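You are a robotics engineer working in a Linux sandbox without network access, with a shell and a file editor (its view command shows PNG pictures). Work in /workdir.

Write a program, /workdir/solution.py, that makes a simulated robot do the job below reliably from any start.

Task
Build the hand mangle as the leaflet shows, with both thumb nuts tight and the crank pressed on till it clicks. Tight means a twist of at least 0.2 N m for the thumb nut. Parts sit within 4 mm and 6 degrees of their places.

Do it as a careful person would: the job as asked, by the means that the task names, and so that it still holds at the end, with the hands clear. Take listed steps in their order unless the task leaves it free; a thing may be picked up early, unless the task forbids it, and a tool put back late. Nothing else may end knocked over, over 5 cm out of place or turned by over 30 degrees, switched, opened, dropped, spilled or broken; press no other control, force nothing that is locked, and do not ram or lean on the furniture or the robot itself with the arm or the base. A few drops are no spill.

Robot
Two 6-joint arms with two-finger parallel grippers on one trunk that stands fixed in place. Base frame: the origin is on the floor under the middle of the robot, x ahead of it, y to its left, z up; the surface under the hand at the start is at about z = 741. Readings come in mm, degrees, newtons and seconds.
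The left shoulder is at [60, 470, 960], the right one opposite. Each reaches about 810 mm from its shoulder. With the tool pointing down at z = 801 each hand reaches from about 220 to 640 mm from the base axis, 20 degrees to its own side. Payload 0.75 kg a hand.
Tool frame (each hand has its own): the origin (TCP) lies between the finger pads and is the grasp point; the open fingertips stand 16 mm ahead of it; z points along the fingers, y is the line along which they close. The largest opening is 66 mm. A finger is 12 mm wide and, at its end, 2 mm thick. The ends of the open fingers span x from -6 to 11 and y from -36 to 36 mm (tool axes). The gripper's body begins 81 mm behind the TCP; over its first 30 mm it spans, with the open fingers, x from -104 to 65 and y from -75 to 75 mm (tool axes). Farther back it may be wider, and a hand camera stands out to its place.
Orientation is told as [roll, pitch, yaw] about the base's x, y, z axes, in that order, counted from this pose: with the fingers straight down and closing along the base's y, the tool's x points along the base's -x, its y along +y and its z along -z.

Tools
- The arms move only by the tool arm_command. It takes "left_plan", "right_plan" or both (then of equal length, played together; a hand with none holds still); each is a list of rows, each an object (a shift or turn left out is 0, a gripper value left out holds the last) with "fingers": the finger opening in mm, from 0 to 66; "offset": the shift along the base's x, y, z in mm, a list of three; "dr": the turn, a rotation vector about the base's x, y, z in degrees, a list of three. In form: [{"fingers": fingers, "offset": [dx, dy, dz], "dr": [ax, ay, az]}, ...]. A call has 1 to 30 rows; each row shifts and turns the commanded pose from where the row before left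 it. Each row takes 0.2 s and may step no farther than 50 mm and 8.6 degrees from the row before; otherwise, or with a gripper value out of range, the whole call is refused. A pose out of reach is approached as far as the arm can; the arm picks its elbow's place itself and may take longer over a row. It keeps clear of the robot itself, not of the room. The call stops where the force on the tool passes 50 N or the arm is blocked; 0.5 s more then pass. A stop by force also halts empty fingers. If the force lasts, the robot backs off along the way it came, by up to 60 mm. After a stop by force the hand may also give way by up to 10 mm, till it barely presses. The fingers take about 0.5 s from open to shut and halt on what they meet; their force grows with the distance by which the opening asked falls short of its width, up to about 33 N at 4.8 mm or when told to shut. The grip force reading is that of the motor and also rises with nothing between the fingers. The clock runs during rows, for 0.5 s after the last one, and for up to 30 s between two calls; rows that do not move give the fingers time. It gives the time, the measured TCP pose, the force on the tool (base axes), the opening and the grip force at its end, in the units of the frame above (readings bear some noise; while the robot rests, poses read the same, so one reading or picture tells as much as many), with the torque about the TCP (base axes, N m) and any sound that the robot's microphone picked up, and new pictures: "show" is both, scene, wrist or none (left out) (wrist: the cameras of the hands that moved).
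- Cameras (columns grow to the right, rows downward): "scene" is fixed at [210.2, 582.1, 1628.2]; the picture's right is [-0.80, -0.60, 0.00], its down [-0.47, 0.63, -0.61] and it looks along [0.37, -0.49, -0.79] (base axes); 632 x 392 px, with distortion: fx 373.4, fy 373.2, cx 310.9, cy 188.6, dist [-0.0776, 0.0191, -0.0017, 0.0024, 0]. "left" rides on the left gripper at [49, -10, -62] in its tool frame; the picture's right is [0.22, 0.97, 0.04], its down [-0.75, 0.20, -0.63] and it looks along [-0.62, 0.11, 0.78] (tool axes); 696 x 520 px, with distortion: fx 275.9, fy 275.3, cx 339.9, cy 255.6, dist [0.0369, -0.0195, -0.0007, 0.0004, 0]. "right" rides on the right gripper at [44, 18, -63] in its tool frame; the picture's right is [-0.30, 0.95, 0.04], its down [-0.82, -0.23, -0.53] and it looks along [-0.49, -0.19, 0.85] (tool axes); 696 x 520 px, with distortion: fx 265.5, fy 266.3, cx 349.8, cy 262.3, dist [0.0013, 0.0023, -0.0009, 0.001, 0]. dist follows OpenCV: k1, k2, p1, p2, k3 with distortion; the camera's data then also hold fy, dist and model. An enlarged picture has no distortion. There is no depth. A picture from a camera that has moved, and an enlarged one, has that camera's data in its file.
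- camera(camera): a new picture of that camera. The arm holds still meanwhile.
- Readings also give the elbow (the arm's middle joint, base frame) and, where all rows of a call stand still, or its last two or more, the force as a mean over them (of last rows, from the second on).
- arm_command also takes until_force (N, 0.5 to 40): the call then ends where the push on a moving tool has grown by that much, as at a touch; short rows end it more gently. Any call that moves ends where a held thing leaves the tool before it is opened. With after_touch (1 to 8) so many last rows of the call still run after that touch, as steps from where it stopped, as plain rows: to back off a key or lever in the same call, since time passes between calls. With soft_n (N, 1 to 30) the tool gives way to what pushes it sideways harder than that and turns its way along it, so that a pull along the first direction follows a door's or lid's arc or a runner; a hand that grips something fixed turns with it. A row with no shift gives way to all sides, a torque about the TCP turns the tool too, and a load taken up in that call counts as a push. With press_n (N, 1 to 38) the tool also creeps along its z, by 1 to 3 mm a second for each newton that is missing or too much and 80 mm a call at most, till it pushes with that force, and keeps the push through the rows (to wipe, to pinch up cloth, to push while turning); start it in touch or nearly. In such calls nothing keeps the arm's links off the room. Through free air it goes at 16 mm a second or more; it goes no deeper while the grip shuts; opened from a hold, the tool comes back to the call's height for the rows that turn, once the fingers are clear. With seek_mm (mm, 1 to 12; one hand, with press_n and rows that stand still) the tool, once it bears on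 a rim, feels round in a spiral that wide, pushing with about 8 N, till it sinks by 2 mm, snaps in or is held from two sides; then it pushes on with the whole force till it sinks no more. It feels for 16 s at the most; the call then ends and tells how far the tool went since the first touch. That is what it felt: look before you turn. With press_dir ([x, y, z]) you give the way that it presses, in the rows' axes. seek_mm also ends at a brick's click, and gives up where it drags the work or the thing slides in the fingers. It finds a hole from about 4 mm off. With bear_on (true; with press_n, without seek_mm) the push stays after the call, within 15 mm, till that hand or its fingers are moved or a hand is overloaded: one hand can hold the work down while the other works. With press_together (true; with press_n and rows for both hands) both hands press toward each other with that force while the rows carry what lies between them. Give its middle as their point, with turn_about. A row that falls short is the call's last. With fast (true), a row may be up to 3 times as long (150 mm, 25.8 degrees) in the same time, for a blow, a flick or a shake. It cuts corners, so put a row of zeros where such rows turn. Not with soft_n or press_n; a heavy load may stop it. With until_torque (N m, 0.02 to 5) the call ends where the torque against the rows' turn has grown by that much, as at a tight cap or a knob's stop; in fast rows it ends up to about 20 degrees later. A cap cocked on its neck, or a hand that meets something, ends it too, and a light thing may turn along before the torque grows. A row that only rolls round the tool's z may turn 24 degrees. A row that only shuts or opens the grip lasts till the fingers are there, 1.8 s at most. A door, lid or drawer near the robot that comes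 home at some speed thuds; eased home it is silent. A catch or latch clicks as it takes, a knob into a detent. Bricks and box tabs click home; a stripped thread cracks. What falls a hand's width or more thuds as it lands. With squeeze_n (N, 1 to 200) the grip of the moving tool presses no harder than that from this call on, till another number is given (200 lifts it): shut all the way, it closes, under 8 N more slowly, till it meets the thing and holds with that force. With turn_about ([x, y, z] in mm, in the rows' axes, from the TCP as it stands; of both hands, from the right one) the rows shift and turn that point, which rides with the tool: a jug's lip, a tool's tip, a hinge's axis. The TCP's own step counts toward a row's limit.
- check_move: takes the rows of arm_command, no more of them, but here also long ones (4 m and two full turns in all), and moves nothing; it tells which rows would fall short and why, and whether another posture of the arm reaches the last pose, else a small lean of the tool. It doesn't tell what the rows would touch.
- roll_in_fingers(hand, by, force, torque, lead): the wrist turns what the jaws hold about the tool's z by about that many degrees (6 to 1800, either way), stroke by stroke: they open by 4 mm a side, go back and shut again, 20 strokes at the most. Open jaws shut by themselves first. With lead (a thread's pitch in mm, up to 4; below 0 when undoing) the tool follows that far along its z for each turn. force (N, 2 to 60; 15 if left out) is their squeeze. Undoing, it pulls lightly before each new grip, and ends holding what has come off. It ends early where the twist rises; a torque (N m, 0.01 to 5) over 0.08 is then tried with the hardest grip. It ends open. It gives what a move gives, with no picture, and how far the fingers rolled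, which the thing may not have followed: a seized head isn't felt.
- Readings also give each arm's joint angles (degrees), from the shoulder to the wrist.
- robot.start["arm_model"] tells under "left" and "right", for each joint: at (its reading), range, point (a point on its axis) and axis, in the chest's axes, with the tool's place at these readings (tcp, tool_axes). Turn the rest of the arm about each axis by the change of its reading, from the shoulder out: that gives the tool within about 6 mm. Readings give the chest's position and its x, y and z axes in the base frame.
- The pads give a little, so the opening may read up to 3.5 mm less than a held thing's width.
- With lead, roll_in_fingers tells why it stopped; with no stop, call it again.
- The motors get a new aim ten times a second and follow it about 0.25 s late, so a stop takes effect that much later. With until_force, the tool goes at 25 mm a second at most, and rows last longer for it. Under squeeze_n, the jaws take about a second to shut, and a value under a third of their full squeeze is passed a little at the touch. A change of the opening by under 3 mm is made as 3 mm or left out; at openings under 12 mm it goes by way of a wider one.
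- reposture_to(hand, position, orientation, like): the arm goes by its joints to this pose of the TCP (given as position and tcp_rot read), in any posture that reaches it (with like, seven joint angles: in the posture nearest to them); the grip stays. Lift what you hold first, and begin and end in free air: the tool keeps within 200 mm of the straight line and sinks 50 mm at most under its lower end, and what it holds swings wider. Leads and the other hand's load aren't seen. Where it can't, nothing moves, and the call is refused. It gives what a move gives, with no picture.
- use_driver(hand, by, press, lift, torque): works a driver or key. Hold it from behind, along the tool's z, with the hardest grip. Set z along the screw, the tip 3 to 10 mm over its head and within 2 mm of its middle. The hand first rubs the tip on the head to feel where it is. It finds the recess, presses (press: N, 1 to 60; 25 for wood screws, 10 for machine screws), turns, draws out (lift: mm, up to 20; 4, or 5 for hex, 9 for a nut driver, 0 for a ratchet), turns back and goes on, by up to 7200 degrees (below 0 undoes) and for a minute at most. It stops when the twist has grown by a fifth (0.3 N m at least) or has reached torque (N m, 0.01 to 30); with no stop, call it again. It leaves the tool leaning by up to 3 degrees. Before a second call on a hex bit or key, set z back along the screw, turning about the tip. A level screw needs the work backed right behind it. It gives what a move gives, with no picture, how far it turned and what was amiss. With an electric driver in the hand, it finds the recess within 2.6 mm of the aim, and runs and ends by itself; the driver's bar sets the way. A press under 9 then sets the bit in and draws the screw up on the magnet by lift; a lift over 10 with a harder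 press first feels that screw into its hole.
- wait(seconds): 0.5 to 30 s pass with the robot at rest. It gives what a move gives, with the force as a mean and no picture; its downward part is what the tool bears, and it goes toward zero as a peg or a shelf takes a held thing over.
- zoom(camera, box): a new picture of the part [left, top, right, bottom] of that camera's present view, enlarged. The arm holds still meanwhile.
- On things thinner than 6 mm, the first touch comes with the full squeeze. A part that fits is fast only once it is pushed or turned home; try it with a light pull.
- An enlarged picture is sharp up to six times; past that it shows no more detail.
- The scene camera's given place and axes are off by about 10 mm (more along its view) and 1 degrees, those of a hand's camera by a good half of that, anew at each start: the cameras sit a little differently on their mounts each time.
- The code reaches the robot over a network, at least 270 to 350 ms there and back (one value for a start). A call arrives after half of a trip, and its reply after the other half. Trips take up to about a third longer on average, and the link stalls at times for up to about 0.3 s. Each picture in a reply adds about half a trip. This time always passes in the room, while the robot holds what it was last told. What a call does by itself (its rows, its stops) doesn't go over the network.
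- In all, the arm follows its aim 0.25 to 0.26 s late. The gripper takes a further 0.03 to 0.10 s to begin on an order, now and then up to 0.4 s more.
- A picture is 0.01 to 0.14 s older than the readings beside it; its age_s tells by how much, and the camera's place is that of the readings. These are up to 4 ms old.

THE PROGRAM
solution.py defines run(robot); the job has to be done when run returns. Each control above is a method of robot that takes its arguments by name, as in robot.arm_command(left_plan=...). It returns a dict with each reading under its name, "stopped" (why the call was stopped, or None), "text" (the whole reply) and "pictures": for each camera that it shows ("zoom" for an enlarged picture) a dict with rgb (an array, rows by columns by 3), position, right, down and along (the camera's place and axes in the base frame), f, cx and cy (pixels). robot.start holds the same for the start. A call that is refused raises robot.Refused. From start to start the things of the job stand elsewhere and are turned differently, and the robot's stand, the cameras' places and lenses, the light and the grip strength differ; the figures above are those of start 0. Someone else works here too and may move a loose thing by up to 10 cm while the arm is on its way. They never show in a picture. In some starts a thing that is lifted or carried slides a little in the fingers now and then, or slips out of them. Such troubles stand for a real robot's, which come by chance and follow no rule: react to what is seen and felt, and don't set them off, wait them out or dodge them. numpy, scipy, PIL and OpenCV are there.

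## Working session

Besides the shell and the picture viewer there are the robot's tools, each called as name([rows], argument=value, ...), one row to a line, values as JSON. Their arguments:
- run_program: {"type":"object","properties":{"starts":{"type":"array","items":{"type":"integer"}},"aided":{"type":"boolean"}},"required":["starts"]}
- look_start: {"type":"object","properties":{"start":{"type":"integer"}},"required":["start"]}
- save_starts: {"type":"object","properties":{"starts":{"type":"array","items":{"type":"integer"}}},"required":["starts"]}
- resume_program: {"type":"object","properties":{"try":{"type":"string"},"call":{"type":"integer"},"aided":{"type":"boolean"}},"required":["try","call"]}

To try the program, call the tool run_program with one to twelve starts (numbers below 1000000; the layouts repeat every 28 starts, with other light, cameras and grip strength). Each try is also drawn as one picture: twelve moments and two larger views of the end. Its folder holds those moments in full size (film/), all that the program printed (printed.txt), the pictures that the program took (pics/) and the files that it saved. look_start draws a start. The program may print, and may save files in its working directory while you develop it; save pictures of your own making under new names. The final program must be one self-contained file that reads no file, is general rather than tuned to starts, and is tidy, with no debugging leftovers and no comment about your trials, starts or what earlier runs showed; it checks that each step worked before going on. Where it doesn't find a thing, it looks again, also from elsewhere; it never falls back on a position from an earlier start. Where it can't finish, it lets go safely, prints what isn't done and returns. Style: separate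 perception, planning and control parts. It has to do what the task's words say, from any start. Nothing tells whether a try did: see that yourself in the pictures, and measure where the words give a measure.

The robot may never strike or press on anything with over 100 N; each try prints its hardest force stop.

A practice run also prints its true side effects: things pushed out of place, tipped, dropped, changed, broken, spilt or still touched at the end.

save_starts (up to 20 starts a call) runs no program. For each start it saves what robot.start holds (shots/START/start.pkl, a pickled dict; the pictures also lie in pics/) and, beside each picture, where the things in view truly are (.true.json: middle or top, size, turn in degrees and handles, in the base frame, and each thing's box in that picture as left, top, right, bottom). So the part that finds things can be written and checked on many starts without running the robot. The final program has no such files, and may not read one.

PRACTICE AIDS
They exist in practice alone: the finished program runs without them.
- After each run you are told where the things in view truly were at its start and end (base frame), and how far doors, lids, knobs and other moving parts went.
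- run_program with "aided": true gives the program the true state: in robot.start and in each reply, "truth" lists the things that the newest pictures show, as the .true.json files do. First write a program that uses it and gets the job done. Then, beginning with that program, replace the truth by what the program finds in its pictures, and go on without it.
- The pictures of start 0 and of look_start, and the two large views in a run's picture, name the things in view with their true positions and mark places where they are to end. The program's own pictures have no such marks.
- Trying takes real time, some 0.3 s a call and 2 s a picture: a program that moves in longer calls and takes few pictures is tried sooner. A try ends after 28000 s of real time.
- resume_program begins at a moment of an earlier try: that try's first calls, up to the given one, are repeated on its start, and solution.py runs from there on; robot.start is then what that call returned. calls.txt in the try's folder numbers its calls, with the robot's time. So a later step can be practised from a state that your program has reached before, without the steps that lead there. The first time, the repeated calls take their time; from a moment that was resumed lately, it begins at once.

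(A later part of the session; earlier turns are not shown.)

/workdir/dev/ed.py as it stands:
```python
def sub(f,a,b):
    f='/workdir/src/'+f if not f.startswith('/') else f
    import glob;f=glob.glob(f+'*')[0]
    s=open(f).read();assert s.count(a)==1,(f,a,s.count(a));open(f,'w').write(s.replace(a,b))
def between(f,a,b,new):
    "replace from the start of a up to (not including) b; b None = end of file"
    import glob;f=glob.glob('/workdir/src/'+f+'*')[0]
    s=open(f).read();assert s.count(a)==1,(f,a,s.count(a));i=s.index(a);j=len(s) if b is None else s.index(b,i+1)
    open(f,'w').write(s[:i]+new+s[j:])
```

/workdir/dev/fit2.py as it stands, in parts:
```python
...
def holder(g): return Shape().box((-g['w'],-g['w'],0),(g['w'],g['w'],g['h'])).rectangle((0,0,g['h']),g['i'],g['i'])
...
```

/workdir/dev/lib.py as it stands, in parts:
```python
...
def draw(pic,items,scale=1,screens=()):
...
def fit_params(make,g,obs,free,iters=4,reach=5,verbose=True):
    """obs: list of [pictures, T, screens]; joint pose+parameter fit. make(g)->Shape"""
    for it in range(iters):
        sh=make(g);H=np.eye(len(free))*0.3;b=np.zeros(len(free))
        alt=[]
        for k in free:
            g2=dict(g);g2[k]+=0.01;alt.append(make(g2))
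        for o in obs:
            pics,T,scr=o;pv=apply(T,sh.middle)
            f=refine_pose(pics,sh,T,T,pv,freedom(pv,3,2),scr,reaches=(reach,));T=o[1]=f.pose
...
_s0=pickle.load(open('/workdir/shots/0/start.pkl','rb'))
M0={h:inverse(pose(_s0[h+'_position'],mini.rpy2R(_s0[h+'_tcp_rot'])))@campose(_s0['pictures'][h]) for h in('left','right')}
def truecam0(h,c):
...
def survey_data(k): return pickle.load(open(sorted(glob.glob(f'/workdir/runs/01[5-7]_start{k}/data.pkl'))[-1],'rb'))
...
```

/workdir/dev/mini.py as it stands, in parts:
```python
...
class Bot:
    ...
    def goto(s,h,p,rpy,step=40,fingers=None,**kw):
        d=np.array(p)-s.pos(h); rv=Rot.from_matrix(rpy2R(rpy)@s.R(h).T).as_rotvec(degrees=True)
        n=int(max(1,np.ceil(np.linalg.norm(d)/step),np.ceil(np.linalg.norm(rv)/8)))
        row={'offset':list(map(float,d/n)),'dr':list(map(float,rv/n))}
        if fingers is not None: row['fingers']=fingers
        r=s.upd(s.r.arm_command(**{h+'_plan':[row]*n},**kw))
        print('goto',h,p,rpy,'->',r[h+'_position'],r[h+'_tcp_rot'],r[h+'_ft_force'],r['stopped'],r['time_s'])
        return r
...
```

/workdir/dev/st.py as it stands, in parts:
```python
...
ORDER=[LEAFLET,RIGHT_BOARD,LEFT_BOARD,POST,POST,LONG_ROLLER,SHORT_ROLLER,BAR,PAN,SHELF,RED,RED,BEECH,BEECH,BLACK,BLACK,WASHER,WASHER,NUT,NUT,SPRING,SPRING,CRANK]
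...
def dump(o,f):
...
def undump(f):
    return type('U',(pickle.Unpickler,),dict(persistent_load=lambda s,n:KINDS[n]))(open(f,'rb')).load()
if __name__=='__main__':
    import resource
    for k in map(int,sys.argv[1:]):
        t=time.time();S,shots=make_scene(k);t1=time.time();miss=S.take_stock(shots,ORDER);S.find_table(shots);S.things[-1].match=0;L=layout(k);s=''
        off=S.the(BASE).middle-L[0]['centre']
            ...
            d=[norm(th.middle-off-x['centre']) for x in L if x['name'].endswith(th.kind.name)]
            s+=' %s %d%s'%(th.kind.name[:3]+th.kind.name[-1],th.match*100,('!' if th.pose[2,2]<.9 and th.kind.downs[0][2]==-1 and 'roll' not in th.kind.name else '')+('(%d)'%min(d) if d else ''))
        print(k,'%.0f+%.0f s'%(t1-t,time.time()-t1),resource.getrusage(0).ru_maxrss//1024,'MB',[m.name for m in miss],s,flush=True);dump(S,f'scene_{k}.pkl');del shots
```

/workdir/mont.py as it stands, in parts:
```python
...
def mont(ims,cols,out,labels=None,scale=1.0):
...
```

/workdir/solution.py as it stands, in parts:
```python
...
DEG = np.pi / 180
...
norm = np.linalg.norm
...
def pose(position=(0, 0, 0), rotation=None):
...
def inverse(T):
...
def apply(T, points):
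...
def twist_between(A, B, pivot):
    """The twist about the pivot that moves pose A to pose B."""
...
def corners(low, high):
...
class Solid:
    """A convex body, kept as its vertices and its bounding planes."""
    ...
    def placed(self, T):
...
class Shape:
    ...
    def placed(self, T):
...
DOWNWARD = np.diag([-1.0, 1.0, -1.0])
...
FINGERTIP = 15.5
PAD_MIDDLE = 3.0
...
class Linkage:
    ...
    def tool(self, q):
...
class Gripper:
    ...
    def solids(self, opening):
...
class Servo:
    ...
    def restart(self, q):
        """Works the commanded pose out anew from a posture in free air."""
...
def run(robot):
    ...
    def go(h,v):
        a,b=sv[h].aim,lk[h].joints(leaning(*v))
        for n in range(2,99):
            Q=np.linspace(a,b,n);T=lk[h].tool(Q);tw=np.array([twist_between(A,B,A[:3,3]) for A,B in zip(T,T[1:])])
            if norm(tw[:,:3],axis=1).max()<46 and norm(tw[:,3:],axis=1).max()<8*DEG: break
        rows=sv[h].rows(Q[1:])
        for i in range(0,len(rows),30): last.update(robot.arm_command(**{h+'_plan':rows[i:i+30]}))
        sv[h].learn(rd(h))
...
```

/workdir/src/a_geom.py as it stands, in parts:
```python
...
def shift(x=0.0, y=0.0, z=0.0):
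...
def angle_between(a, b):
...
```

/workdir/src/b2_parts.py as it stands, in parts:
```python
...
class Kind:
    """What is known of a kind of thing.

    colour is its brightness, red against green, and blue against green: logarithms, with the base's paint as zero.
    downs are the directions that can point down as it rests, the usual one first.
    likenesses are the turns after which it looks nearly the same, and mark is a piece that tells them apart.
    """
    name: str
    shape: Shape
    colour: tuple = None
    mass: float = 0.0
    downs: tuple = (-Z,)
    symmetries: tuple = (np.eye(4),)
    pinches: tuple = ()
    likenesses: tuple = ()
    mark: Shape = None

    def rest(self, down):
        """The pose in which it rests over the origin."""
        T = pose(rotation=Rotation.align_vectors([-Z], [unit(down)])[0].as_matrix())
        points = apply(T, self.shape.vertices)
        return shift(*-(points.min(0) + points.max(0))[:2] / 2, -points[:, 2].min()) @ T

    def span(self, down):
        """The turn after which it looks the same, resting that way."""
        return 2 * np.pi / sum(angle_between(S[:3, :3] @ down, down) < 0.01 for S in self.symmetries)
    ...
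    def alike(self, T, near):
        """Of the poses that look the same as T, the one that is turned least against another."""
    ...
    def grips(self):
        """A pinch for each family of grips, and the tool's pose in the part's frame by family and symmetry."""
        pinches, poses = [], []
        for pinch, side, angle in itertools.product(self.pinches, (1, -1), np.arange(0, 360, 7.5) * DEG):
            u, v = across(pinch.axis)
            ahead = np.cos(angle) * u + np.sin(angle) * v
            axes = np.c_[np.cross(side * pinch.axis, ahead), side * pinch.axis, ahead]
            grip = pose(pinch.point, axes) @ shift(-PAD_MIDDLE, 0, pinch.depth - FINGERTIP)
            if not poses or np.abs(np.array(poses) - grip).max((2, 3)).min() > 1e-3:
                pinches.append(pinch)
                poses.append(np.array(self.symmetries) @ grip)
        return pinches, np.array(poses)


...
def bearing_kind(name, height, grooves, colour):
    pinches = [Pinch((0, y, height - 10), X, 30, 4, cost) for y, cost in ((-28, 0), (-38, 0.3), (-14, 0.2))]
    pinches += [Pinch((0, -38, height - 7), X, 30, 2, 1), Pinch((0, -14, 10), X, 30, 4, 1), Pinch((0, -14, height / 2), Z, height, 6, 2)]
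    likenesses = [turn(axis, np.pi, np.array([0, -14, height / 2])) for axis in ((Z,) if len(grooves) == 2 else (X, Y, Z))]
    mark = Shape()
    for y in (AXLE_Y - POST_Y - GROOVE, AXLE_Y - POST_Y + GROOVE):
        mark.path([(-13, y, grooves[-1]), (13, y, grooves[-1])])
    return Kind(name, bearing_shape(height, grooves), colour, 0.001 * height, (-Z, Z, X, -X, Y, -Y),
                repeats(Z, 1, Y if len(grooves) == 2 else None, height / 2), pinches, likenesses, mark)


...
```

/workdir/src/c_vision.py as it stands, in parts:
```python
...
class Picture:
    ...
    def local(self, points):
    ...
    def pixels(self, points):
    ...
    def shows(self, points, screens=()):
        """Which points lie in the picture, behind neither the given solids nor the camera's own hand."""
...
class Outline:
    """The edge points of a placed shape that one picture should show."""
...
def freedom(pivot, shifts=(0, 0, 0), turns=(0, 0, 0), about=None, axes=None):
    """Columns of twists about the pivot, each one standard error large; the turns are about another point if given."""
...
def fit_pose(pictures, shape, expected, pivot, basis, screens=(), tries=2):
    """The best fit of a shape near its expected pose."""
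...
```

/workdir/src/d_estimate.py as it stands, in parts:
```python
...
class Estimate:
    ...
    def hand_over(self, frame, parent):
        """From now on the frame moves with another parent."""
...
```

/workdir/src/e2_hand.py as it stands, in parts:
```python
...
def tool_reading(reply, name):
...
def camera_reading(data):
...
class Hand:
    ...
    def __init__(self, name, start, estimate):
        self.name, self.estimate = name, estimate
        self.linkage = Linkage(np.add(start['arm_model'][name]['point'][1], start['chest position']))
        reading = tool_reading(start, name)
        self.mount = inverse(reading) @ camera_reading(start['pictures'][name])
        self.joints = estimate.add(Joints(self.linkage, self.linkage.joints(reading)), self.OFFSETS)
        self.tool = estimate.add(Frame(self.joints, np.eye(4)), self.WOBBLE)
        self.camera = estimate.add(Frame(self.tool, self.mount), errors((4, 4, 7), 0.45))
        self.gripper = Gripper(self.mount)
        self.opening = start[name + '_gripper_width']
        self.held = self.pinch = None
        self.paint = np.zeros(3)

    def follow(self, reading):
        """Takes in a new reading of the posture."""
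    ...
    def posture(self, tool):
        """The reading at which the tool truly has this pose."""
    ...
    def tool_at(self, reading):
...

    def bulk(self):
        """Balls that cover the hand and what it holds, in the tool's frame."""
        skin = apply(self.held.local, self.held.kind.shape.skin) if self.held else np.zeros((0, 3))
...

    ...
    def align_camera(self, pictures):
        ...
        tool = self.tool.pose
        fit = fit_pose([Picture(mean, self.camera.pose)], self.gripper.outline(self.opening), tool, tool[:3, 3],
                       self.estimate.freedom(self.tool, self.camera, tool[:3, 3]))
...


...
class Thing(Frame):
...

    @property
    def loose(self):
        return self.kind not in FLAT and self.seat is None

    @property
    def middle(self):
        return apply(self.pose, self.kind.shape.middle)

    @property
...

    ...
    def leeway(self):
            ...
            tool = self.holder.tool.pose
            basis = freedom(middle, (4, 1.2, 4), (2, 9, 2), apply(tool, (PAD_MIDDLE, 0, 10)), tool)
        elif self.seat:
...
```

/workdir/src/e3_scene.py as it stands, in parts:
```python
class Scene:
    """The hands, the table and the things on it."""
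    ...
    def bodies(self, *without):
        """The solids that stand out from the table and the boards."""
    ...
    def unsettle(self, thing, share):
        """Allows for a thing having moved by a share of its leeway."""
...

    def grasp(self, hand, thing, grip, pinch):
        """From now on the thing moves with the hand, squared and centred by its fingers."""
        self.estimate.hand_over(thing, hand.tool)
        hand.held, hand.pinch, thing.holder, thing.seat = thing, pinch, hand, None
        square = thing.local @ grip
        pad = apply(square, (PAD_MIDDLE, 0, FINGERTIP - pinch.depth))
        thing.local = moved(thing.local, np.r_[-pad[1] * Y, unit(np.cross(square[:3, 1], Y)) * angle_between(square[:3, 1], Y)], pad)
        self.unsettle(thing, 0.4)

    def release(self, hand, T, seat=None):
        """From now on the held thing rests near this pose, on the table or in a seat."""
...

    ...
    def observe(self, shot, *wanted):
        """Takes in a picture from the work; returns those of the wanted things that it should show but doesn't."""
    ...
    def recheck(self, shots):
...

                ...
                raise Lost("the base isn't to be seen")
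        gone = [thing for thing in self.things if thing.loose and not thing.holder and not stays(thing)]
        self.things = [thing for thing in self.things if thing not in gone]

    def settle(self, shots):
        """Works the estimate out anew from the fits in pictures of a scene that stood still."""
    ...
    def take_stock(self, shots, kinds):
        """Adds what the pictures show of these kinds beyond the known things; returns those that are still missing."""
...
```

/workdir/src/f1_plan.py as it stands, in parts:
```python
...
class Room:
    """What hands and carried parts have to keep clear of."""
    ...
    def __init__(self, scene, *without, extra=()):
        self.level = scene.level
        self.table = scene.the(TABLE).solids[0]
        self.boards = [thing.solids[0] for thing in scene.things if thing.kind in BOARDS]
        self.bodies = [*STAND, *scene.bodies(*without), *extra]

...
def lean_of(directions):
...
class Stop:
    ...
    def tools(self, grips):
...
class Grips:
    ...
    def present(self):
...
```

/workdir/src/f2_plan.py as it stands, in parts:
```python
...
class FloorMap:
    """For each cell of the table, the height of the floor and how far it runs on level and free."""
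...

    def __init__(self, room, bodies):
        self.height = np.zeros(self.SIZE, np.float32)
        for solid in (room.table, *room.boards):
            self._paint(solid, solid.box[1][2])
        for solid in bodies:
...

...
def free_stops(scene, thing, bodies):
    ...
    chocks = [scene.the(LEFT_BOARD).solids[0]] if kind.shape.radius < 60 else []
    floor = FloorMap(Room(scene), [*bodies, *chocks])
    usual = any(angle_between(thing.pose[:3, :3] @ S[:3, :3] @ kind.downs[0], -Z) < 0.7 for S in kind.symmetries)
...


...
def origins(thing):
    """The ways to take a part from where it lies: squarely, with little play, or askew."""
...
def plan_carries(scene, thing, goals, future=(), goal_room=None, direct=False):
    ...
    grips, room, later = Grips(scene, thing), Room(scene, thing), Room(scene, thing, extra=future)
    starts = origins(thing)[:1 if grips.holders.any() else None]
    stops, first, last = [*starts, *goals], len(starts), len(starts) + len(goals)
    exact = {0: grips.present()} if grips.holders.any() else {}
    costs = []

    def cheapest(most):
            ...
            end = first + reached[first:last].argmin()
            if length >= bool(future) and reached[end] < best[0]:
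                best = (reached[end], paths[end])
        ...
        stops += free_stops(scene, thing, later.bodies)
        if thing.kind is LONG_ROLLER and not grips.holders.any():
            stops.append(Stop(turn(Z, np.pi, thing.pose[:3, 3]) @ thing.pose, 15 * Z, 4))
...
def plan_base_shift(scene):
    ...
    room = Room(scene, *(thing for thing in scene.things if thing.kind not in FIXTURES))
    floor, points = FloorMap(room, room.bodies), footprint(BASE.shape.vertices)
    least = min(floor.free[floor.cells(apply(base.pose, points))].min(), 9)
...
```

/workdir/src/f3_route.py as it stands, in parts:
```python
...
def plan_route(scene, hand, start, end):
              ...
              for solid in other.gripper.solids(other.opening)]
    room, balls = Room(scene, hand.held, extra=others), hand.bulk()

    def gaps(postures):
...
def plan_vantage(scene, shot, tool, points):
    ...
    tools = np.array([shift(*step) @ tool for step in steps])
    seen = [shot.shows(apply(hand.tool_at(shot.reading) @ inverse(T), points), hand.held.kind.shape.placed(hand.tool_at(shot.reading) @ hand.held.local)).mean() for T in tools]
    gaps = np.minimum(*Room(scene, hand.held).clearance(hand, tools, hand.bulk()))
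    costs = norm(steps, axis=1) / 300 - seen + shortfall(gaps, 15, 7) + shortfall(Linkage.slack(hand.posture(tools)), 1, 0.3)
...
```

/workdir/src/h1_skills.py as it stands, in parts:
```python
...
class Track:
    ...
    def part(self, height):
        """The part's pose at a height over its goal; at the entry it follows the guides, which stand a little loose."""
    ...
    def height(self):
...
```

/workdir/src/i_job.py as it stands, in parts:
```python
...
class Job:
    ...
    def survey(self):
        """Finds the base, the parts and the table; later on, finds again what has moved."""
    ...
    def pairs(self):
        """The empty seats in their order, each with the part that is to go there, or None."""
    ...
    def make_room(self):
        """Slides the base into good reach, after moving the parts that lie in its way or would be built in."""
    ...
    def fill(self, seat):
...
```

```bash
cd /workdir/dev; python - <<'E'
from ed import *
sub('f1_plan',"        self.table = scene.the(TABLE).solids[0]\n","")
sub('f2_plan','''    def __init__(self, room, bodies):
        self.height = np.zeros(self.SIZE, np.float32)
        for solid in (room.table, *room.boards):
''','''    def __init__(self, scene, bodies):
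        self.height = np.zeros(self.SIZE, np.float32)
        for solid in (scene.the(kind).solids[0] for kind in FLOORS):
''')
sub('f2_plan',"FloorMap(Room(scene), [*bodies, *chocks])","FloorMap(scene, [*bodies, *chocks])")
sub('f2_plan',"FloorMap(room, room.bodies)","FloorMap(scene, room.bodies)")
sub('f3_route','''    room, balls = Room(scene, hand.held, extra=others), hand.bulk()
''','''    unseen = [] if scene.things else [Solid(corners((200, -800, 0), (1000, 800, scene.level + 220)))]
    room, balls = Room(scene, hand.held, extra=others + unseen), hand.bulk()
''')
sub('f3_route','''    seen = [shot.shows(apply(hand.tool_at(shot.reading) @ inverse(T), points), hand.held.kind.shape.placed(hand.tool_at(shot.reading) @ hand.held.local)).mean() for T in tools]
''','''    then = hand.tool_at(shot.reading)
    held = hand.held.kind.shape.placed(then @ hand.held.local)
    seen = [shot.shows(apply(then @ inverse(T), points), held).mean() for T in tools]
''')
sub('/workdir/dev/st.py',"miss=S.take_stock(shots,ORDER);","miss=S.take_stock(shots,STOCK);S.settle(shots);")
sub('/workdir/dev/st.py',"' %s %d%s'%(th.kind.name[:3]+th.kind.name[-1],th.match*100,","' %s%s'%(th.kind.name[:3]+th.kind.name[-1],")
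E
cat > harness.py <<'E'
# executed after src in the same namespace
import pickle,time,os,sys,traceback,resource
np.set_printoptions(precision=1,suppress=True,linewidth=200)
KINDS={k.name:k for k in STOCK+[BASE,TABLE]}
CLASSES={n:c for n,c in list(globals().items()) if isinstance(c,type) and n in 'Job Arm Servo Scene Hand Thing Frame Joints Estimate Linkage Gripper Solid Shape Seat Pinch Shot Picture Fit Carry Stop Track'.split()}
class _P(pickle.Pickler):
    def persistent_id(s,o):
        if isinstance(o,Kind): return ('k',o.name)
        if isinstance(o,type) and CLASSES.get(o.__name__) is o: return ('c',o.__name__)
        if isinstance(o,Spy): return ('r',0)
        if isinstance(o,np.ndarray) and o.dtype==np.uint8 and o.ndim==3: return ('j',cv2.imencode('.jpg',o,[cv2.IMWRITE_JPEG_QUALITY,96,cv2.IMWRITE_JPEG_SAMPLING_FACTOR,cv2.IMWRITE_JPEG_SAMPLING_FACTOR_444])[1].tobytes())
class _U(pickle.Unpickler):
    def persistent_load(s,p):
        return KINDS[p[1]] if p[0]=='k' else CLASSES[p[1]] if p[0]=='c' else Spy.one if p[0]=='r' else cv2.imdecode(np.frombuffer(p[1],np.uint8),1)
def save(o,f):
    with open(f,'wb') as h: _P(h).dump(o)
def load(f): return _U(open(f,'rb')).load()
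def log(*a):
    if Spy.one: print(*a,file=Spy.one.file,flush=True)
    else: print(*a)
D6=np.r_[1,1,1,[1/DEG]*3]
class Spy:
    one=None
    def __init__(s,robot,n=0):
        s.robot,s.n,s.start,s.Refused,s.truth,s.t=robot,n,robot.start,robot.Refused,[],0;s.file=open('log.txt','w');Spy.one=s
    def __getattr__(s,name):
        def call(**k):
            s.n+=1;r=getattr(s.robot,name)(**k);s.t=r.get('time_s',s.t)
            if r.get('pictures'): s.truth=r.get('truth') or []
            if 'time_s' in r:
                for h in ('left','right'):
                    if h+'_plan' in k or k.get('hand')==h:
                        rows=k.get(h+'_plan',[]);o={a:b for a,b in k.items() if '_plan' not in a}
                        snd={a:b for a,b in r.items() if not a.startswith(('left_','right_','chest')) and a not in('text','time_s','truth','pictures','stops so far') and b}
                        log('  #%d %.0fs %s %d%s'%(s.n,s.t,h[0].upper(),len(rows),' f%d'%rows[0]['fingers'] if rows and 'fingers' in rows[0] else ''),np.array(r[h+'_position']),'F',np.round(r[h+'_ft_force']),'w',r[h+'_gripper_width'],o or '',snd or '',r['text'][:300] if name!='arm_command' else '')
            return r
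        return call
def short(t): return t.kind.name.split()[0 if 'bear' in t.kind.name or 'roll' in t.kind.name else -1]
def truth_err(S,t):
    L=[x for x in (Spy.one.truth if Spy.one else []) if x['name'].endswith(t.kind.name) and 'centre' in x]
    if not L: return ''
    x=min(L,key=lambda x:norm(t.middle-x['centre']));e=t.middle-x['centre']
    return 'e(%.0f,%.0f,%.0f)'%tuple(e) if norm(e)<40 else 'e?'
def patch(cls,name):
    def deco(f):
        old=getattr(cls,name) if isinstance(cls,type) else globals()[name]
        new=lambda *a,**k:f(old,*a,**k)
        setattr(cls,name,new) if isinstance(cls,type) else globals().__setitem__(name,new)
    return deco
_fits=[];_notes=[]
@patch(None,'fit_pose')
def _(old,*a,**k):
    f=old(*a,**k);_fits.append(f);del _fits[:-3];return f
@patch(Scene,'refit')
def _(old,S,shot,t,*a,**k):
    del _fits[:];before=inverse(shot.hand.tool_at(shot.reading))@t.pose;v=old(S,shot,t,*a,**k)
    if v is not None:
        tw=twist_between(before,inverse(shot.hand.tool_at(shot.reading))@t.pose,apply(before,t.kind.shape.middle))
        _notes.append((t,'%s%s %s/%d d%.1f,%.1f'%(short(t),'*' if t.holder else '','>'.join('%d'%(100*f.match) for f in _fits),_fits[0].count,norm(tw[:3]),norm(tw[3:])/DEG)));del _notes[:-30]
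    return v
@patch(Scene,'observe')
def _(old,S,shot,*wanted):
    n=Spy.one.n if Spy.one else 0
    if n: save((S,shot,wanted),'look_%04d.pkl'%n)
    del _notes[:];t=time.process_time();r=old(S,shot,*wanted)
    log('  #%d look %.1fs'%(n,time.process_time()-t),' | '.join(s+(' '+truth_err(S,th) if th in wanted or th.kind is BASE else '') for th,s in _notes));return r
@patch(Arm,'push')
def _(old,arm,*tools,**k):
    old(arm,*tools,**k);log('      off',twist_between(tools[-1],arm.hand.tool.pose,tools[-1][:3,3])*D6)
@patch(Track,'miss')
def _(old,tr):
    m=old(tr);log('      miss %.1f h %.1f'%(m,tr.height()-tr.length),twist_between(tr.part(tr.height()),tr.thing.pose,tr.thing.pose[:3,3])*D6);return m
for _n in ('pick','put'):
    @patch(None,_n)
    def _(old,arm,t,c,_n=_n):
        log(_n.upper(),short(t),arm.hand.name,'pinch',c.pinch.point,'skew',np.array(c.source.skew)/DEG,'lean %d/%d'%(lean_of((t.pose@c.grip)[:3,2])/DEG,lean_of((c.goal@c.grip)[:3,2])/DEG),'from',t.pose[:3,3],'to',c.goal[:3,3],'seat' if c.stop.seat else 'table','cpu %d'%time.process_time())
        r=old(arm,t,c)
        if t.seat: log('   seated',twist_between(t.kind.alike(t.seat.place,t.local),t.local,t.local[:3,3])*D6)
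        return r
def checkpoint(job,label):
    save(job,'ck_%04d.pkl'%Spy.one.n);log('CK',Spy.one.n,label)
@patch(Job,'carry')
def _(old,job,t,*a,**k):
    checkpoint(job,short(t));return old(job,t,*a,**k)
@patch(Job,'recover')
def _(old,job,tr):
    log('TROUBLE',repr(tr));return old(job,tr)
def harness(robot,script,ck=None):
    spy=Spy(robot,int(ck[-8:-4]) if ck else 0);job=load(ck) if ck else Job(spy)
    try: script(job)
    except Exception: print(traceback.format_exc()[-900:]);log(traceback.format_exc())
    checkpoint(job,'end');print('calls',spy.n,'time',spy.t,'cpu %d'%time.process_time(),'MB',resource.getrusage(0).ru_maxrss//1024)
E
cat > mk.py <<'E'
"mk.py script.py [checkpoint]: builds a practice solution.py"
import sys,glob
src='\n\n'.join(open(f).read() for f in sorted(glob.glob('/workdir/src/*.py')))
ck=glob.glob('/workdir/runs/%s*/ck_%04d.pkl'%(sys.argv[2],int(sys.argv[3])))[0] if len(sys.argv)>2 else None
s=src+'\n'+open('/workdir/dev/harness.py').read()+'\n'+open(sys.argv[1]).read()+'\ndef run(robot): harness(robot,script,%r)\n'%ck
compile(s,'s','exec');open('/workdir/solution.py','w').write(s)
E
cat > hl.py <<'E'
from lib import *
import lib
exec(compile(open('/workdir/dev/harness.py').read(),'harness','exec'),lib.__dict__)
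from lib import *
def rundir(r): return sorted(glob.glob('/workdir/runs/%s*'%r))[-1]
E
cat > lk.py <<'E'
"lk.py run n n n: redo looks and draw"
from hl import *
ims=[];a=[x for x in sys.argv[2:] if x[0]!='-'];sc=2 if '-2' in sys.argv else 1
for n in a:
    S,shot,w=load(rundir(sys.argv[1])+'/look_%04d.pkl'%int(n))
    if '-b' not in sys.argv: S.observe(shot,*w)
    im=cv2.resize(shot.rgb,None,fx=sc,fy=sc,interpolation=cv2.INTER_CUBIC)
    for t in S.things if '-n' not in sys.argv else []:
        if t.kind in FIXTURES: continue
        for x,y in np.rint((Outline(shot,t.kind.shape,t.pose,S.bodies(t),900).pixels+.5)*sc-.5).astype(int): im[y,x]=(255,255,0) if t.holder else (0,255,255)
    if sc==2:
        c=shot.pixels(shot.hand.tool.pose[:3,3]+15*shot.hand.tool.pose[:3,2]);im=cv2.getRectSubPix(im,(600,520),tuple(np.rint(c*2)+.5))
    ims.append(im)
mont(ims,min(2,len(ims)) if len(ims)<5 else 3,'../m.png',a)
E
cat > x1.py <<'E'
def script(job):
    job.survey();checkpoint(job,'survey')
    job.recover=lambda t:1/0
    job.make_room();checkpoint(job,'room')
    del job.recover
    for seat,_ in job.pairs()[:1]: job.fill(seat)
E
sed -i 's/    job.recover=lambda t:1\/0/    Job.recover=lambda s,t:1\/0/; /del job.recover/d' x1.py; python mk.py x1.py
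cat > fake.py <<'E'
"offline smoke test with an ideal robot and blank pictures"
from hl import *
import st
class Fake:
    Refused=ValueError
    def __init__(s,start):
        s.start=start;s.T={h:tool_reading(start,h) for h in('left','right')};s.w={h:66 for h in s.T};s.t=0;s.M={h:inverse(s.T[h])@camera_reading(start['pictures'][h]) for h in s.T}
    def cur(s,h):
        a=[a for a in s.job.arms.values() if a.hand.name==h][0];return a.hand.linkage.tool(a.servo.aim)
    def arm_command(s,**k):
        r=dict(stopped=None,text='');s.t+=1+.2*max(len(v) for a,v in k.items() if 'plan' in a);r['time_s']=s.t
        for h in s.T:
            for row in k.get(h+'_plan',[]):
                if 'fingers' in row: s.w[h]=row['fingers'] or s.width
            T=s.cur(h);r.update({h+'_position':T[:3,3],h+'_tcp_rot':Rotation.from_matrix(T[:3,:3]@DOWNWARD).as_euler('xyz',degrees=True),h+'_gripper_width':s.w[h],h+'_ft_force':[0,0,0],h+'_torque':[0,0,0]})
        return r
    def camera(s,camera):
        C=s.cur(camera)@s.M[camera];return dict(pictures={camera:dict(s.start['pictures'][camera],position=C[:3,3],right=C[:3,0],down=C[:3,1],along=C[:3,2])})
def fake_job(k):
    os.makedirs('/tmp/fake',exist_ok=True);S=st.undump(f'/workdir/dev/scene_{k}.pkl');os.chdir('/tmp/fake')
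    for t in S.things: t.holder=None
    F=Fake(survey_data(k)['start']);job=Job(Spy(F));job.scene=S;job.arms={h:Arm(Spy.one,S,h) for h in S.hands.values()};F.job=job
    for a in job.arms.values(): a.reading=a.hand.posture(a.home);a.hand.follow(a.reading);a.servo.restart(a.reading);a.hand.pinch=None
    return job
Scene.observe=lambda *a:[]
@patch(None,'grip')
def _(old,arm,t,c): Spy.one.robot.width=c.pinch.width;old(arm,t,c)
if __name__=='__main__':
    for k in sys.argv[1:]:
        job=fake_job(int(k));t=time.process_time();job.make_room()
        for seat,th in job.pairs():
            try: job.fill(seat)
            except Trouble as e:
                print('  ',e,th.pose[:3,3].round(),'held' if th.holder else '')
                if th.holder: th.holder.held=None;th.holder=None
                th.parent=job.scene.the(BASE);th.local=seat.place;th.seat=seat
        print(k,'calls',Spy.one.n,'time %d cpu %d'%(Spy.one.t,time.process_time()-t),'picks',open('log.txt').read().count('PICK'),flush=True)
E
python fake.py 2 2>&1 | tail -20
```

```text
2 calls 598 time 887 cpu 41 picks 26
```

run_program(starts=[2], aided=true)

```text
start 2: the program ran to its end; ended at 131 s after 52 calls; force stops 0; side effects: mangle low0 is still touched; picture: runs/017_start2/film.png
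truly, at the start (base frame, mm): mangle base middle [539.0, -49.0, 789.0], turned -99.0 degrees; drip pan middle [596.0, 171.0, 757.0], turned 175.0 degrees; feed shelf middle [367.0, 31.0, 748.0], turned 154.0 degrees; top bar middle [512.0, 233.0, 754.0], turned 176.0 degrees; long axle roller middle [529.0, 393.0, 769.0], turned 85.0 degrees; short axle roller middle [521.0, 318.0, 769.0], turned 85.0 degrees; square post middle [552.0, -264.0, 844.0], turned 88.0 degrees; beech bearing middle [681.0, -395.0, 757.0], turned -162.0 degrees; red bearing middle [463.0, -319.0, 769.0], turned 58.0 degrees; black bearing middle [469.0, -234.0, 758.0], turned 104.0 degrees; pressure spring middle [360.0, -325.0, 761.0], turned 144.0 degrees; thick washer middle [366.0, -383.0, 757.0], turned -93.0 degrees; square post middle [548.0, -315.0, 844.0], turned 79.0 degrees; beech bearing middle [418.0, -577.0, 757.0], turned 28.0 degrees; red bearing middle [328.0, -127.0, 763.0], turned 148.0 degrees; black bearing middle [398.0, -110.0, 752.0], turned -167.0 degrees
truly, at the end (base frame, mm): mangle base middle [539.0, -49.0, 789.0], turned -99.0 degrees; drip pan middle [596.0, 171.0, 757.0], turned 175.0 degrees; feed shelf middle [367.0, 31.0, 748.0], turned 154.0 degrees; top bar middle [512.0, 233.0, 754.0], turned 176.0 degrees; long axle roller middle [529.0, 393.0, 769.0], turned 85.0 degrees; short axle roller middle [521.0, 318.0, 769.0], turned 85.0 degrees; square post middle [552.0, -264.0, 844.0], turned 88.0 degrees; beech bearing middle [312.0, -29.0, 816.0], turned -179.0 degrees; red bearing middle [463.0, -319.0, 769.0], turned 58.0 degrees; black bearing middle [469.0, -234.0, 758.0], turned 104.0 degrees; pressure spring middle [360.0, -325.0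, 761.0], turned 144.0 degrees; thick washer middle [366.0, -383.0, 757.0], turned -93.0 degrees; square post middle [548.0, -315.0, 844.0], turned 79.0 degrees; beech bearing middle [418.0, -577.0, 757.0], turned 28.0 degrees; red bearing middle [328.0, -127.0, 763.0], turned 148.0 degrees; black bearing middle [398.0, -110.0, 752.0], turned -167.0 degrees
the right camera doesn't show the beech bearing in its place
ng in its place

During handling of the above exception, another exception occurred:

Traceback (most recent call last):
  File "solution.py", line 2474, in harness
    try: script(job)
         ~~~~~~^^^^^
  File "solution.py", line 2481, in script
    job.make_room();checkpoint(job,'room')
    ~~~~~~~~~~~~~^^
  File "solution.py", line 2358, in make_room
    self.attempt(lambda: self.carry(thing, lambda: plan_carries(scene, thing, seat_stops(goal, seat), built + [base_lane(base.pose, goal)], bare)), 2)
    ~~~~~~~~~~~~^^^^^^^^^^^^^^^^^^^^^^^^^^^^^^^^^^^^^^^^^^^^^^^^^^^^^^^^^^^^^^^^^^^^^^^^^^^^^^^^^^^^^^^^^^^^^^^^^^^^^^^^^^^^^^^^^^^^^^^^^^^^^^^^^^^^^^
  File "solution.py", line 2369, in attempt
    self.recover(trouble)
    ~~~~~~~~~~~~^^^^^^^^^
  File "solution.py", line 2480, in <lambda>
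    Job.recover=lambda s,t:1/0
                           ~^~
ZeroDivisionError: division by zero

calls 52 time 129.9 cpu 38 MB 287
```

```bash
cd /workdir/dev; sed -n '/survey/,$p' ../runs/017_start2/log.txt | grep -v '^  File\|^    [a-z~]' | head -50; ls ../runs/017_start2; python lk.py 017 $(ls ../runs/017_start2/ | grep look_ | sed 's/look_//;s/.pkl//') >/dev/null
```

```text
CK 36 survey
CK 36 beech
PICK beech right pinch (0, -28, 23) skew [ 0. 12.] lean 7/7 from [ 689.3 -403.5  740. ] to [314. -42. 743.] table cpu 35
  #37 104s R 1 f48 [ 280.1 -500.2 1100.4] F [4. 0. 3.] w 48.0  {"right joints allow a turn about the tool's z of": [180.0, -160.0]} 
  #38 108s R 15 [ 655.2 -373.1  849.6] F [-12.  -3.   0.] w 48.0  {"right joints allow a turn about the tool's z of": [270.0, -70.0]} 
  #39 look 0.1s base 72/431 d1.0,0.1 e(2,5,-1) | beech 90/268 d0.4,0.4 e(4,5,-0)
  #40 110s R 4 [ 666.7 -375.2  807. ] F [-12.  -4.   2.] w 48.0  {"right joints allow a turn about the tool's z of": [270.0, -70.0]} 
      off [-0.2  0.2  1.8 -0.  -0.   0.1]
  #41 look 0.2s base 70/361 d0.3,0.0 e(2,5,-1) | beech 86/346 d0.2,0.3 e(4,5,-1) | crank 89/102 d0.7,0.4
  #42 113s R 5 [ 674.2 -376.1  776.8] F [-12.  -2.   2.] w 48.0  {"right joints allow a turn about the tool's z of": [270.0, -70.0]} 
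      off [0.5 0.5 0.5 0.3 0.  0. ]
  #43 115s R 1 f0 [ 677.2 -377.2  777.5] F [6. 1. 0.] w 30.3  {"right joints allow a turn about the tool's z of": [270.0, -70.0]} 
  #44 116s R 4 [ 677.5 -377.8  807. ] F [ 1.  1. -4.] w 30.3  {"right joints allow a turn about the tool's z of": [270.0, -70.0]} 
      off [ 0.4 -0.3 -3.5 -0.3  0.3  0.2]
  #45 look 0.3s base 69/158 d0.3,0.0 e(2,5,-1) | beech* 62>71/364 d1.7,7.8 e(7,7,-3) | crank 86/124 d1.0,0.8
PUT beech right pinch (0, -28, 23) skew [0. 0.] lean 14/11 from [ 696.2 -401.5  768.3] to [314. -42. 743.] table cpu 37
  #46 122s R 18 [309.7 -14.8 814.5] F [-0.  0.  1.] w 30.3  {"right joints allow a turn about the tool's z of": [190.0, -150.0]} 
  #47 look 0.4s base 73/466 d1.2,0.1 e(2,5,-1) | beech* 67>83/395 d3.0,5.3 e(2,5,-0) | shelf 89/154 d0.9,0.9 | red 89/141 d0.6,0.4 | black 88/307 d0.3,0.5
  #48 125s R 6 [318.5 -16.2 778.8] F [ 0.  2. 10.] w 30.3  {"right joints allow a turn about the tool's z of": [190.0, -150.0]} 
      off [ 3.8 -1.   1.  -0.2 -0.1 -0. ]
  #49 126s R 1 [321.  -16.5 779.3] F [-3. -7.  2.] w 30.3  {"right joints allow a turn about the tool's z of": [190.0, -150.0]} 
  #50 128s R 1 f44 [322.5 -17.6 778.5] F [-4. -9.  2.] w 44.4  {"right joints allow a turn about the tool's z of": [190.0, -150.0]} 
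  #51 130s R 6 [309.4 -11.5 836.2] F [ 0.  1. -4.] w 44.4  {"right joints allow a turn about the tool's z of": [190.0, -150.0]} 
      off [ 3.2 -1.4 -1.4  0.   0.2  0.3]
  #52 look 0.4s base 73/500 d0.9,0.2 e(2,5,-1) | beech 30>36/304 d0.0,0.0 e? | shelf 53/248 d0.3,0.3 | red 90/91 d0.3,0.1
Traceback (most recent call last):
<run_path>.Lost: the right camera doesn't show the beech bearing in its place

During handling of the above exception, another exception occurred:

Traceback (most recent call last):
ZeroDivisionError: division by zero

CK 52 end
calls.txt
ck_0036.pkl
ck_0052.pkl
film
film.png
log.txt
look_0039.pkl
look_0041.pkl
look_0045.pkl
look_0047.pkl
look_0052.pkl
pics
printed.txt
solution.py
```

View /workdir/m.png

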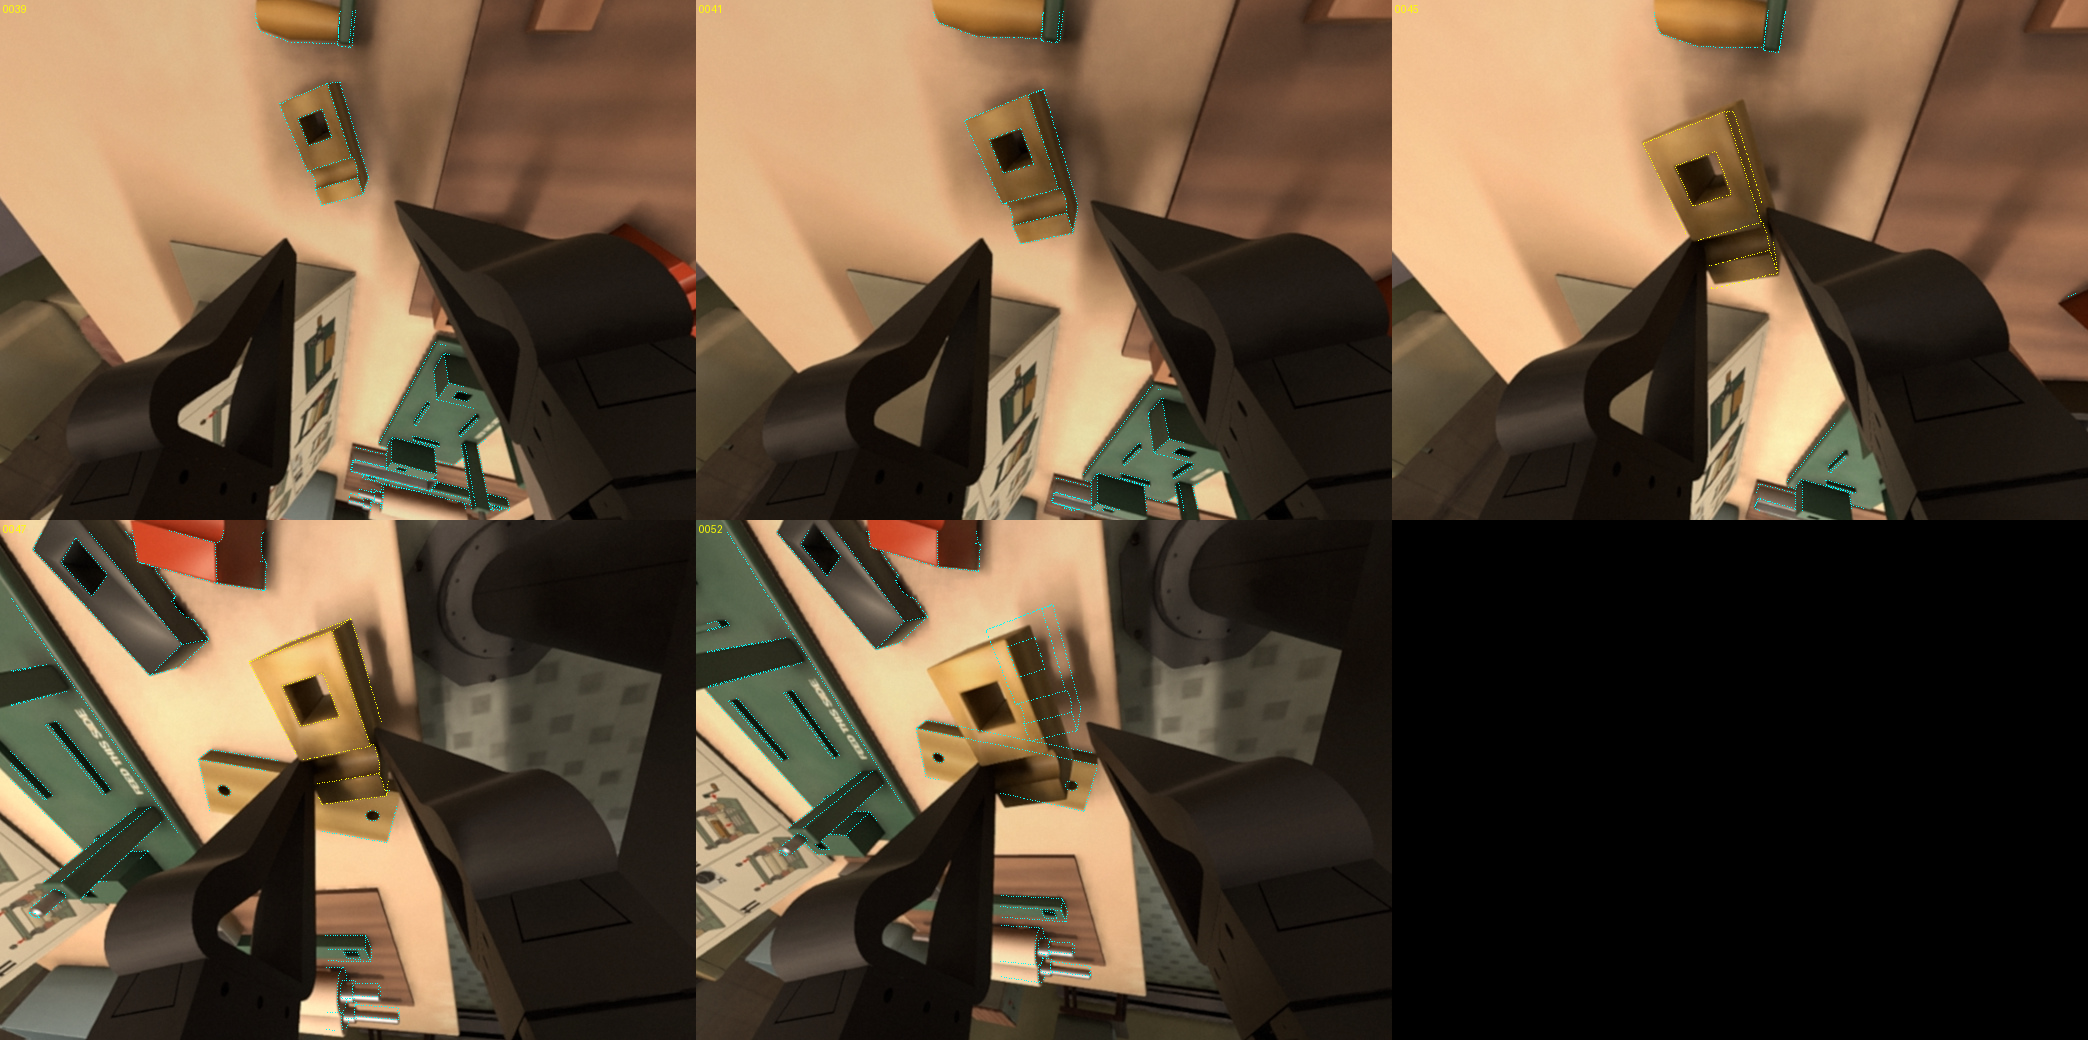

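```bash
cd /workdir/dev; sed -i "s/if not a.startswith(('left_','right_','chest'))/if not a.startswith(('left','right','chest'))/" harness.py
python - <<'E'
from hl import *
S,shot,w=load(rundir('017')+'/look_0047.pkl');S.observe(shot,*w);S.observe(shot,*w);t=shot.hand.held;L=t.local.copy()
def rep(L,o):
    print(np.round(L,2))
    for s in(-1,1): print(s,apply(inverse(L),[(-2,s*o/2,16),(7.7,s*o/2,16),(3,s*o/2,0)]).round(1).tolist())
rep(L,shot.hand.opening)
a=draw(shot,[(t.kind.shape,t.pose)],3)[250:950,650:1350]
S,shot,w=load(rundir('017')+'/look_0052.pkl');T=shot.hand.tool.pose@shift(y=-7)@L;p=apply(T,BEECH.shape.middle)
f=fit_pose([shot],BEECH.shape,T,p,freedom(p,4,6),(),8);print(f.match);rep(inverse(shot.hand.tool.pose)@f.pose,shot.hand.opening)
mont([a,draw(shot,[(t.kind.shape,f.pose)],3)[250:950,650:1350]],2,'../m.png')
E
```

```text
  #0 look 0.7s base 72/466 d1.2,0.1  | beech* 67>82/393 d3.0,5.3  | shelf 89/153 d0.9,0.9 | red 89/141 d0.5,0.4 | black 87/306 d0.3,0.5
  #0 look 0.5s base 72/465 d0.1,0.0  | beech* 82/404 d0.1,0.1  | shelf 89/154 d0.1,0.2 | red 89/142 d0.1,0.1 | black 87/306 d0.1,0.1
[[ 0.   1.   0.1 27.9]
 [ 1.   0.  -0.2  5.7]
 [-0.2  0.1 -1.  37.6]
 [ 0.   0.   0.   1. ]]
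-1 [[-16.2, -32.2, 22.3], [-16.1, -22.6, 23.3], [-12.8, -29.0, 38.3]]
1 [[13.4, -32.0, 15.8], [13.5, -22.3, 16.8], [16.8, -28.7, 31.9]]
0.816343540543765
[[ 0.   1.   0.1 28.2]
 [ 1.   0.  -0.2 -1.4]
 [-0.2  0.1 -1.  37.6]
 [ 0.   0.   0.   1. ]]
-1 [[-16.3, -32.3, 22.5], [-16.1, -22.7, 23.4], [-12.8, -29.0, 38.5]]
1 [[27.1, -32.2, 13.1], [27.3, -22.5, 14.0], [30.6, -28.8, 29.1]]
```

View /workdir/m.png

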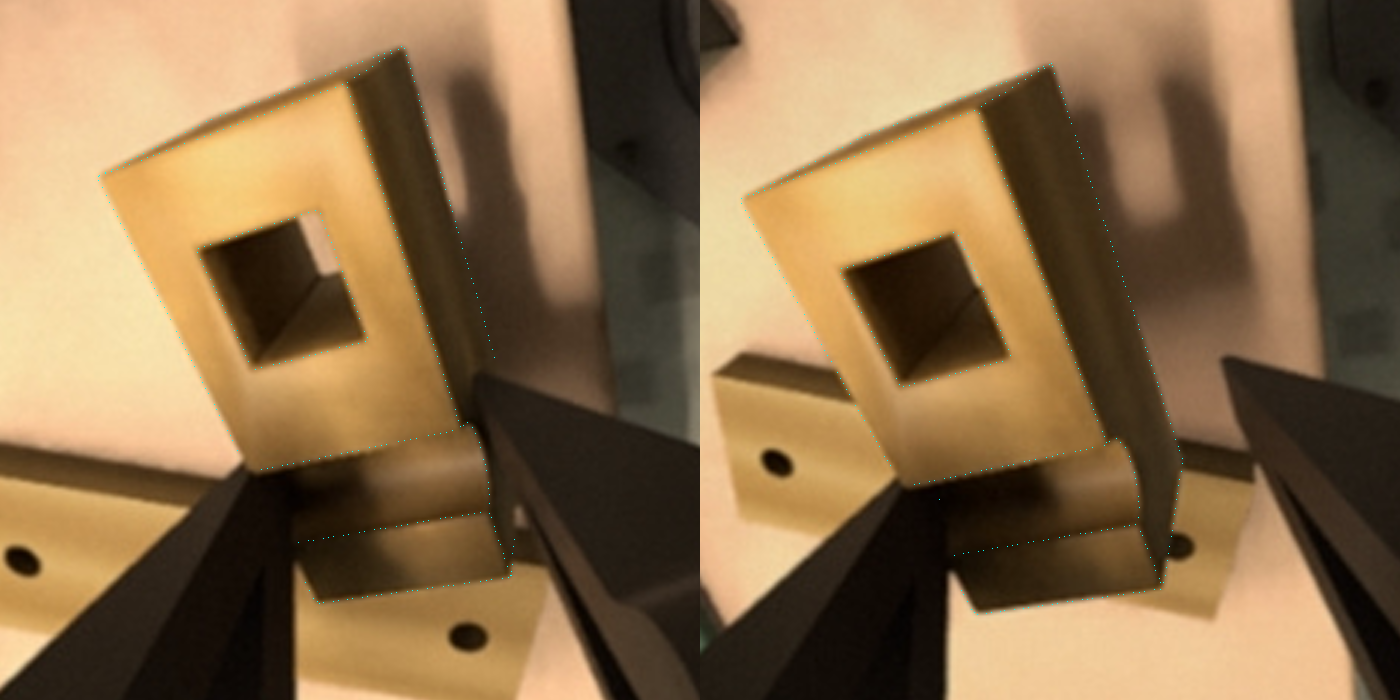

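```bash
cd /workdir/dev; python - <<'E'
from ed import *
sub('b2','''and mark is a piece that tells them apart.
''','''and mark is a piece that tells them apart.
    notches are points at which a pad could wedge.
''')
sub('b2','''    mark: Shape = None
''','''    mark: Shape = None
    notches: tuple = ()
''')
sub('b2','''            if not poses or np.abs(''','''            if any(abs(apply(inverse(grip), notch)[0] - PAD_MIDDLE) < 4 and apply(inverse(grip), notch)[2] < FINGERTIP + 2 for notch in self.notches):
                continue
            if not poses or np.abs(''')
sub('b2',"pinches, likenesses, mark)","pinches, likenesses, mark,\n                [(0, AXLE_Y - POST_Y, z) for z in grooves])")
sub('b2',"((-28, 0), (-38, 0.3), (-14, 0.2))","((-28, 0.1), (-36, 0.1), (-14, 0.1))")
between('e3_scene','    def grasp(','    def release(','''    def grasp(self, hand, thing, grip, pinch):
        """From now on the thing moves with the hand, whose fingers have centred it."""
        self.estimate.hand_over(thing, hand.tool)
        hand.held, hand.grip, hand.pinch, thing.holder, thing.seat = thing, grip, pinch, hand, None
        thing.local = shift(y=-apply(thing.local @ grip, (PAD_MIDDLE, 0, FINGERTIP - pinch.depth))[1]) @ thing.local
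        self.unsettle(thing, 0.3 + hand.skew / (12 * DEG))

''')
sub('e2_hand',"self.held = self.pinch = None","self.held = self.grip = self.pinch = None")
sub('e2_hand','''    def bulk(self):''','''    @property
    def skew(self):
        """The angle between the pads and the faces that they hold."""
        return angle_between((self.held.local @ self.grip)[:3, 1], Y)

    def bulk(self):''')
sub('e2_hand',"(4, 1.2, 4), (2, 9, 2)","(4, 2, 4), (sway / 2, 9, sway / 2)")
sub('f2_plan','''    exact = {0: grips.present()} if grips.holders.any() else {}
''','''    exact = {0: grips.present()} if thing.holder else {}
    detour = bool(future) or bool(thing.holder and thing.holder.skew > 7 * DEG)
''')
sub('f2_plan',"origins(thing)[:1 if grips.holders.any() else None]","origins(thing)[:1 if thing.holder else None]")
sub('f2_plan',"not grips.holders.any()","not thing.holder")
sub('f2_plan',"length >= bool(future)","length >= detour")
sub('/workdir/dev/harness.py',"print(traceback.format_exc()[-900:]);log(traceback.format_exc())","e=sys.exc_info()[1];print(repr(e),[(f.name,f.lineno) for f in traceback.extract_tb(e.__traceback__) if f.name[0] not in '<_'],traceback.extract_tb(e.__traceback__)[-1].line)")
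E
python mk.py x1.py 017 36
```

```text
(no output)
```

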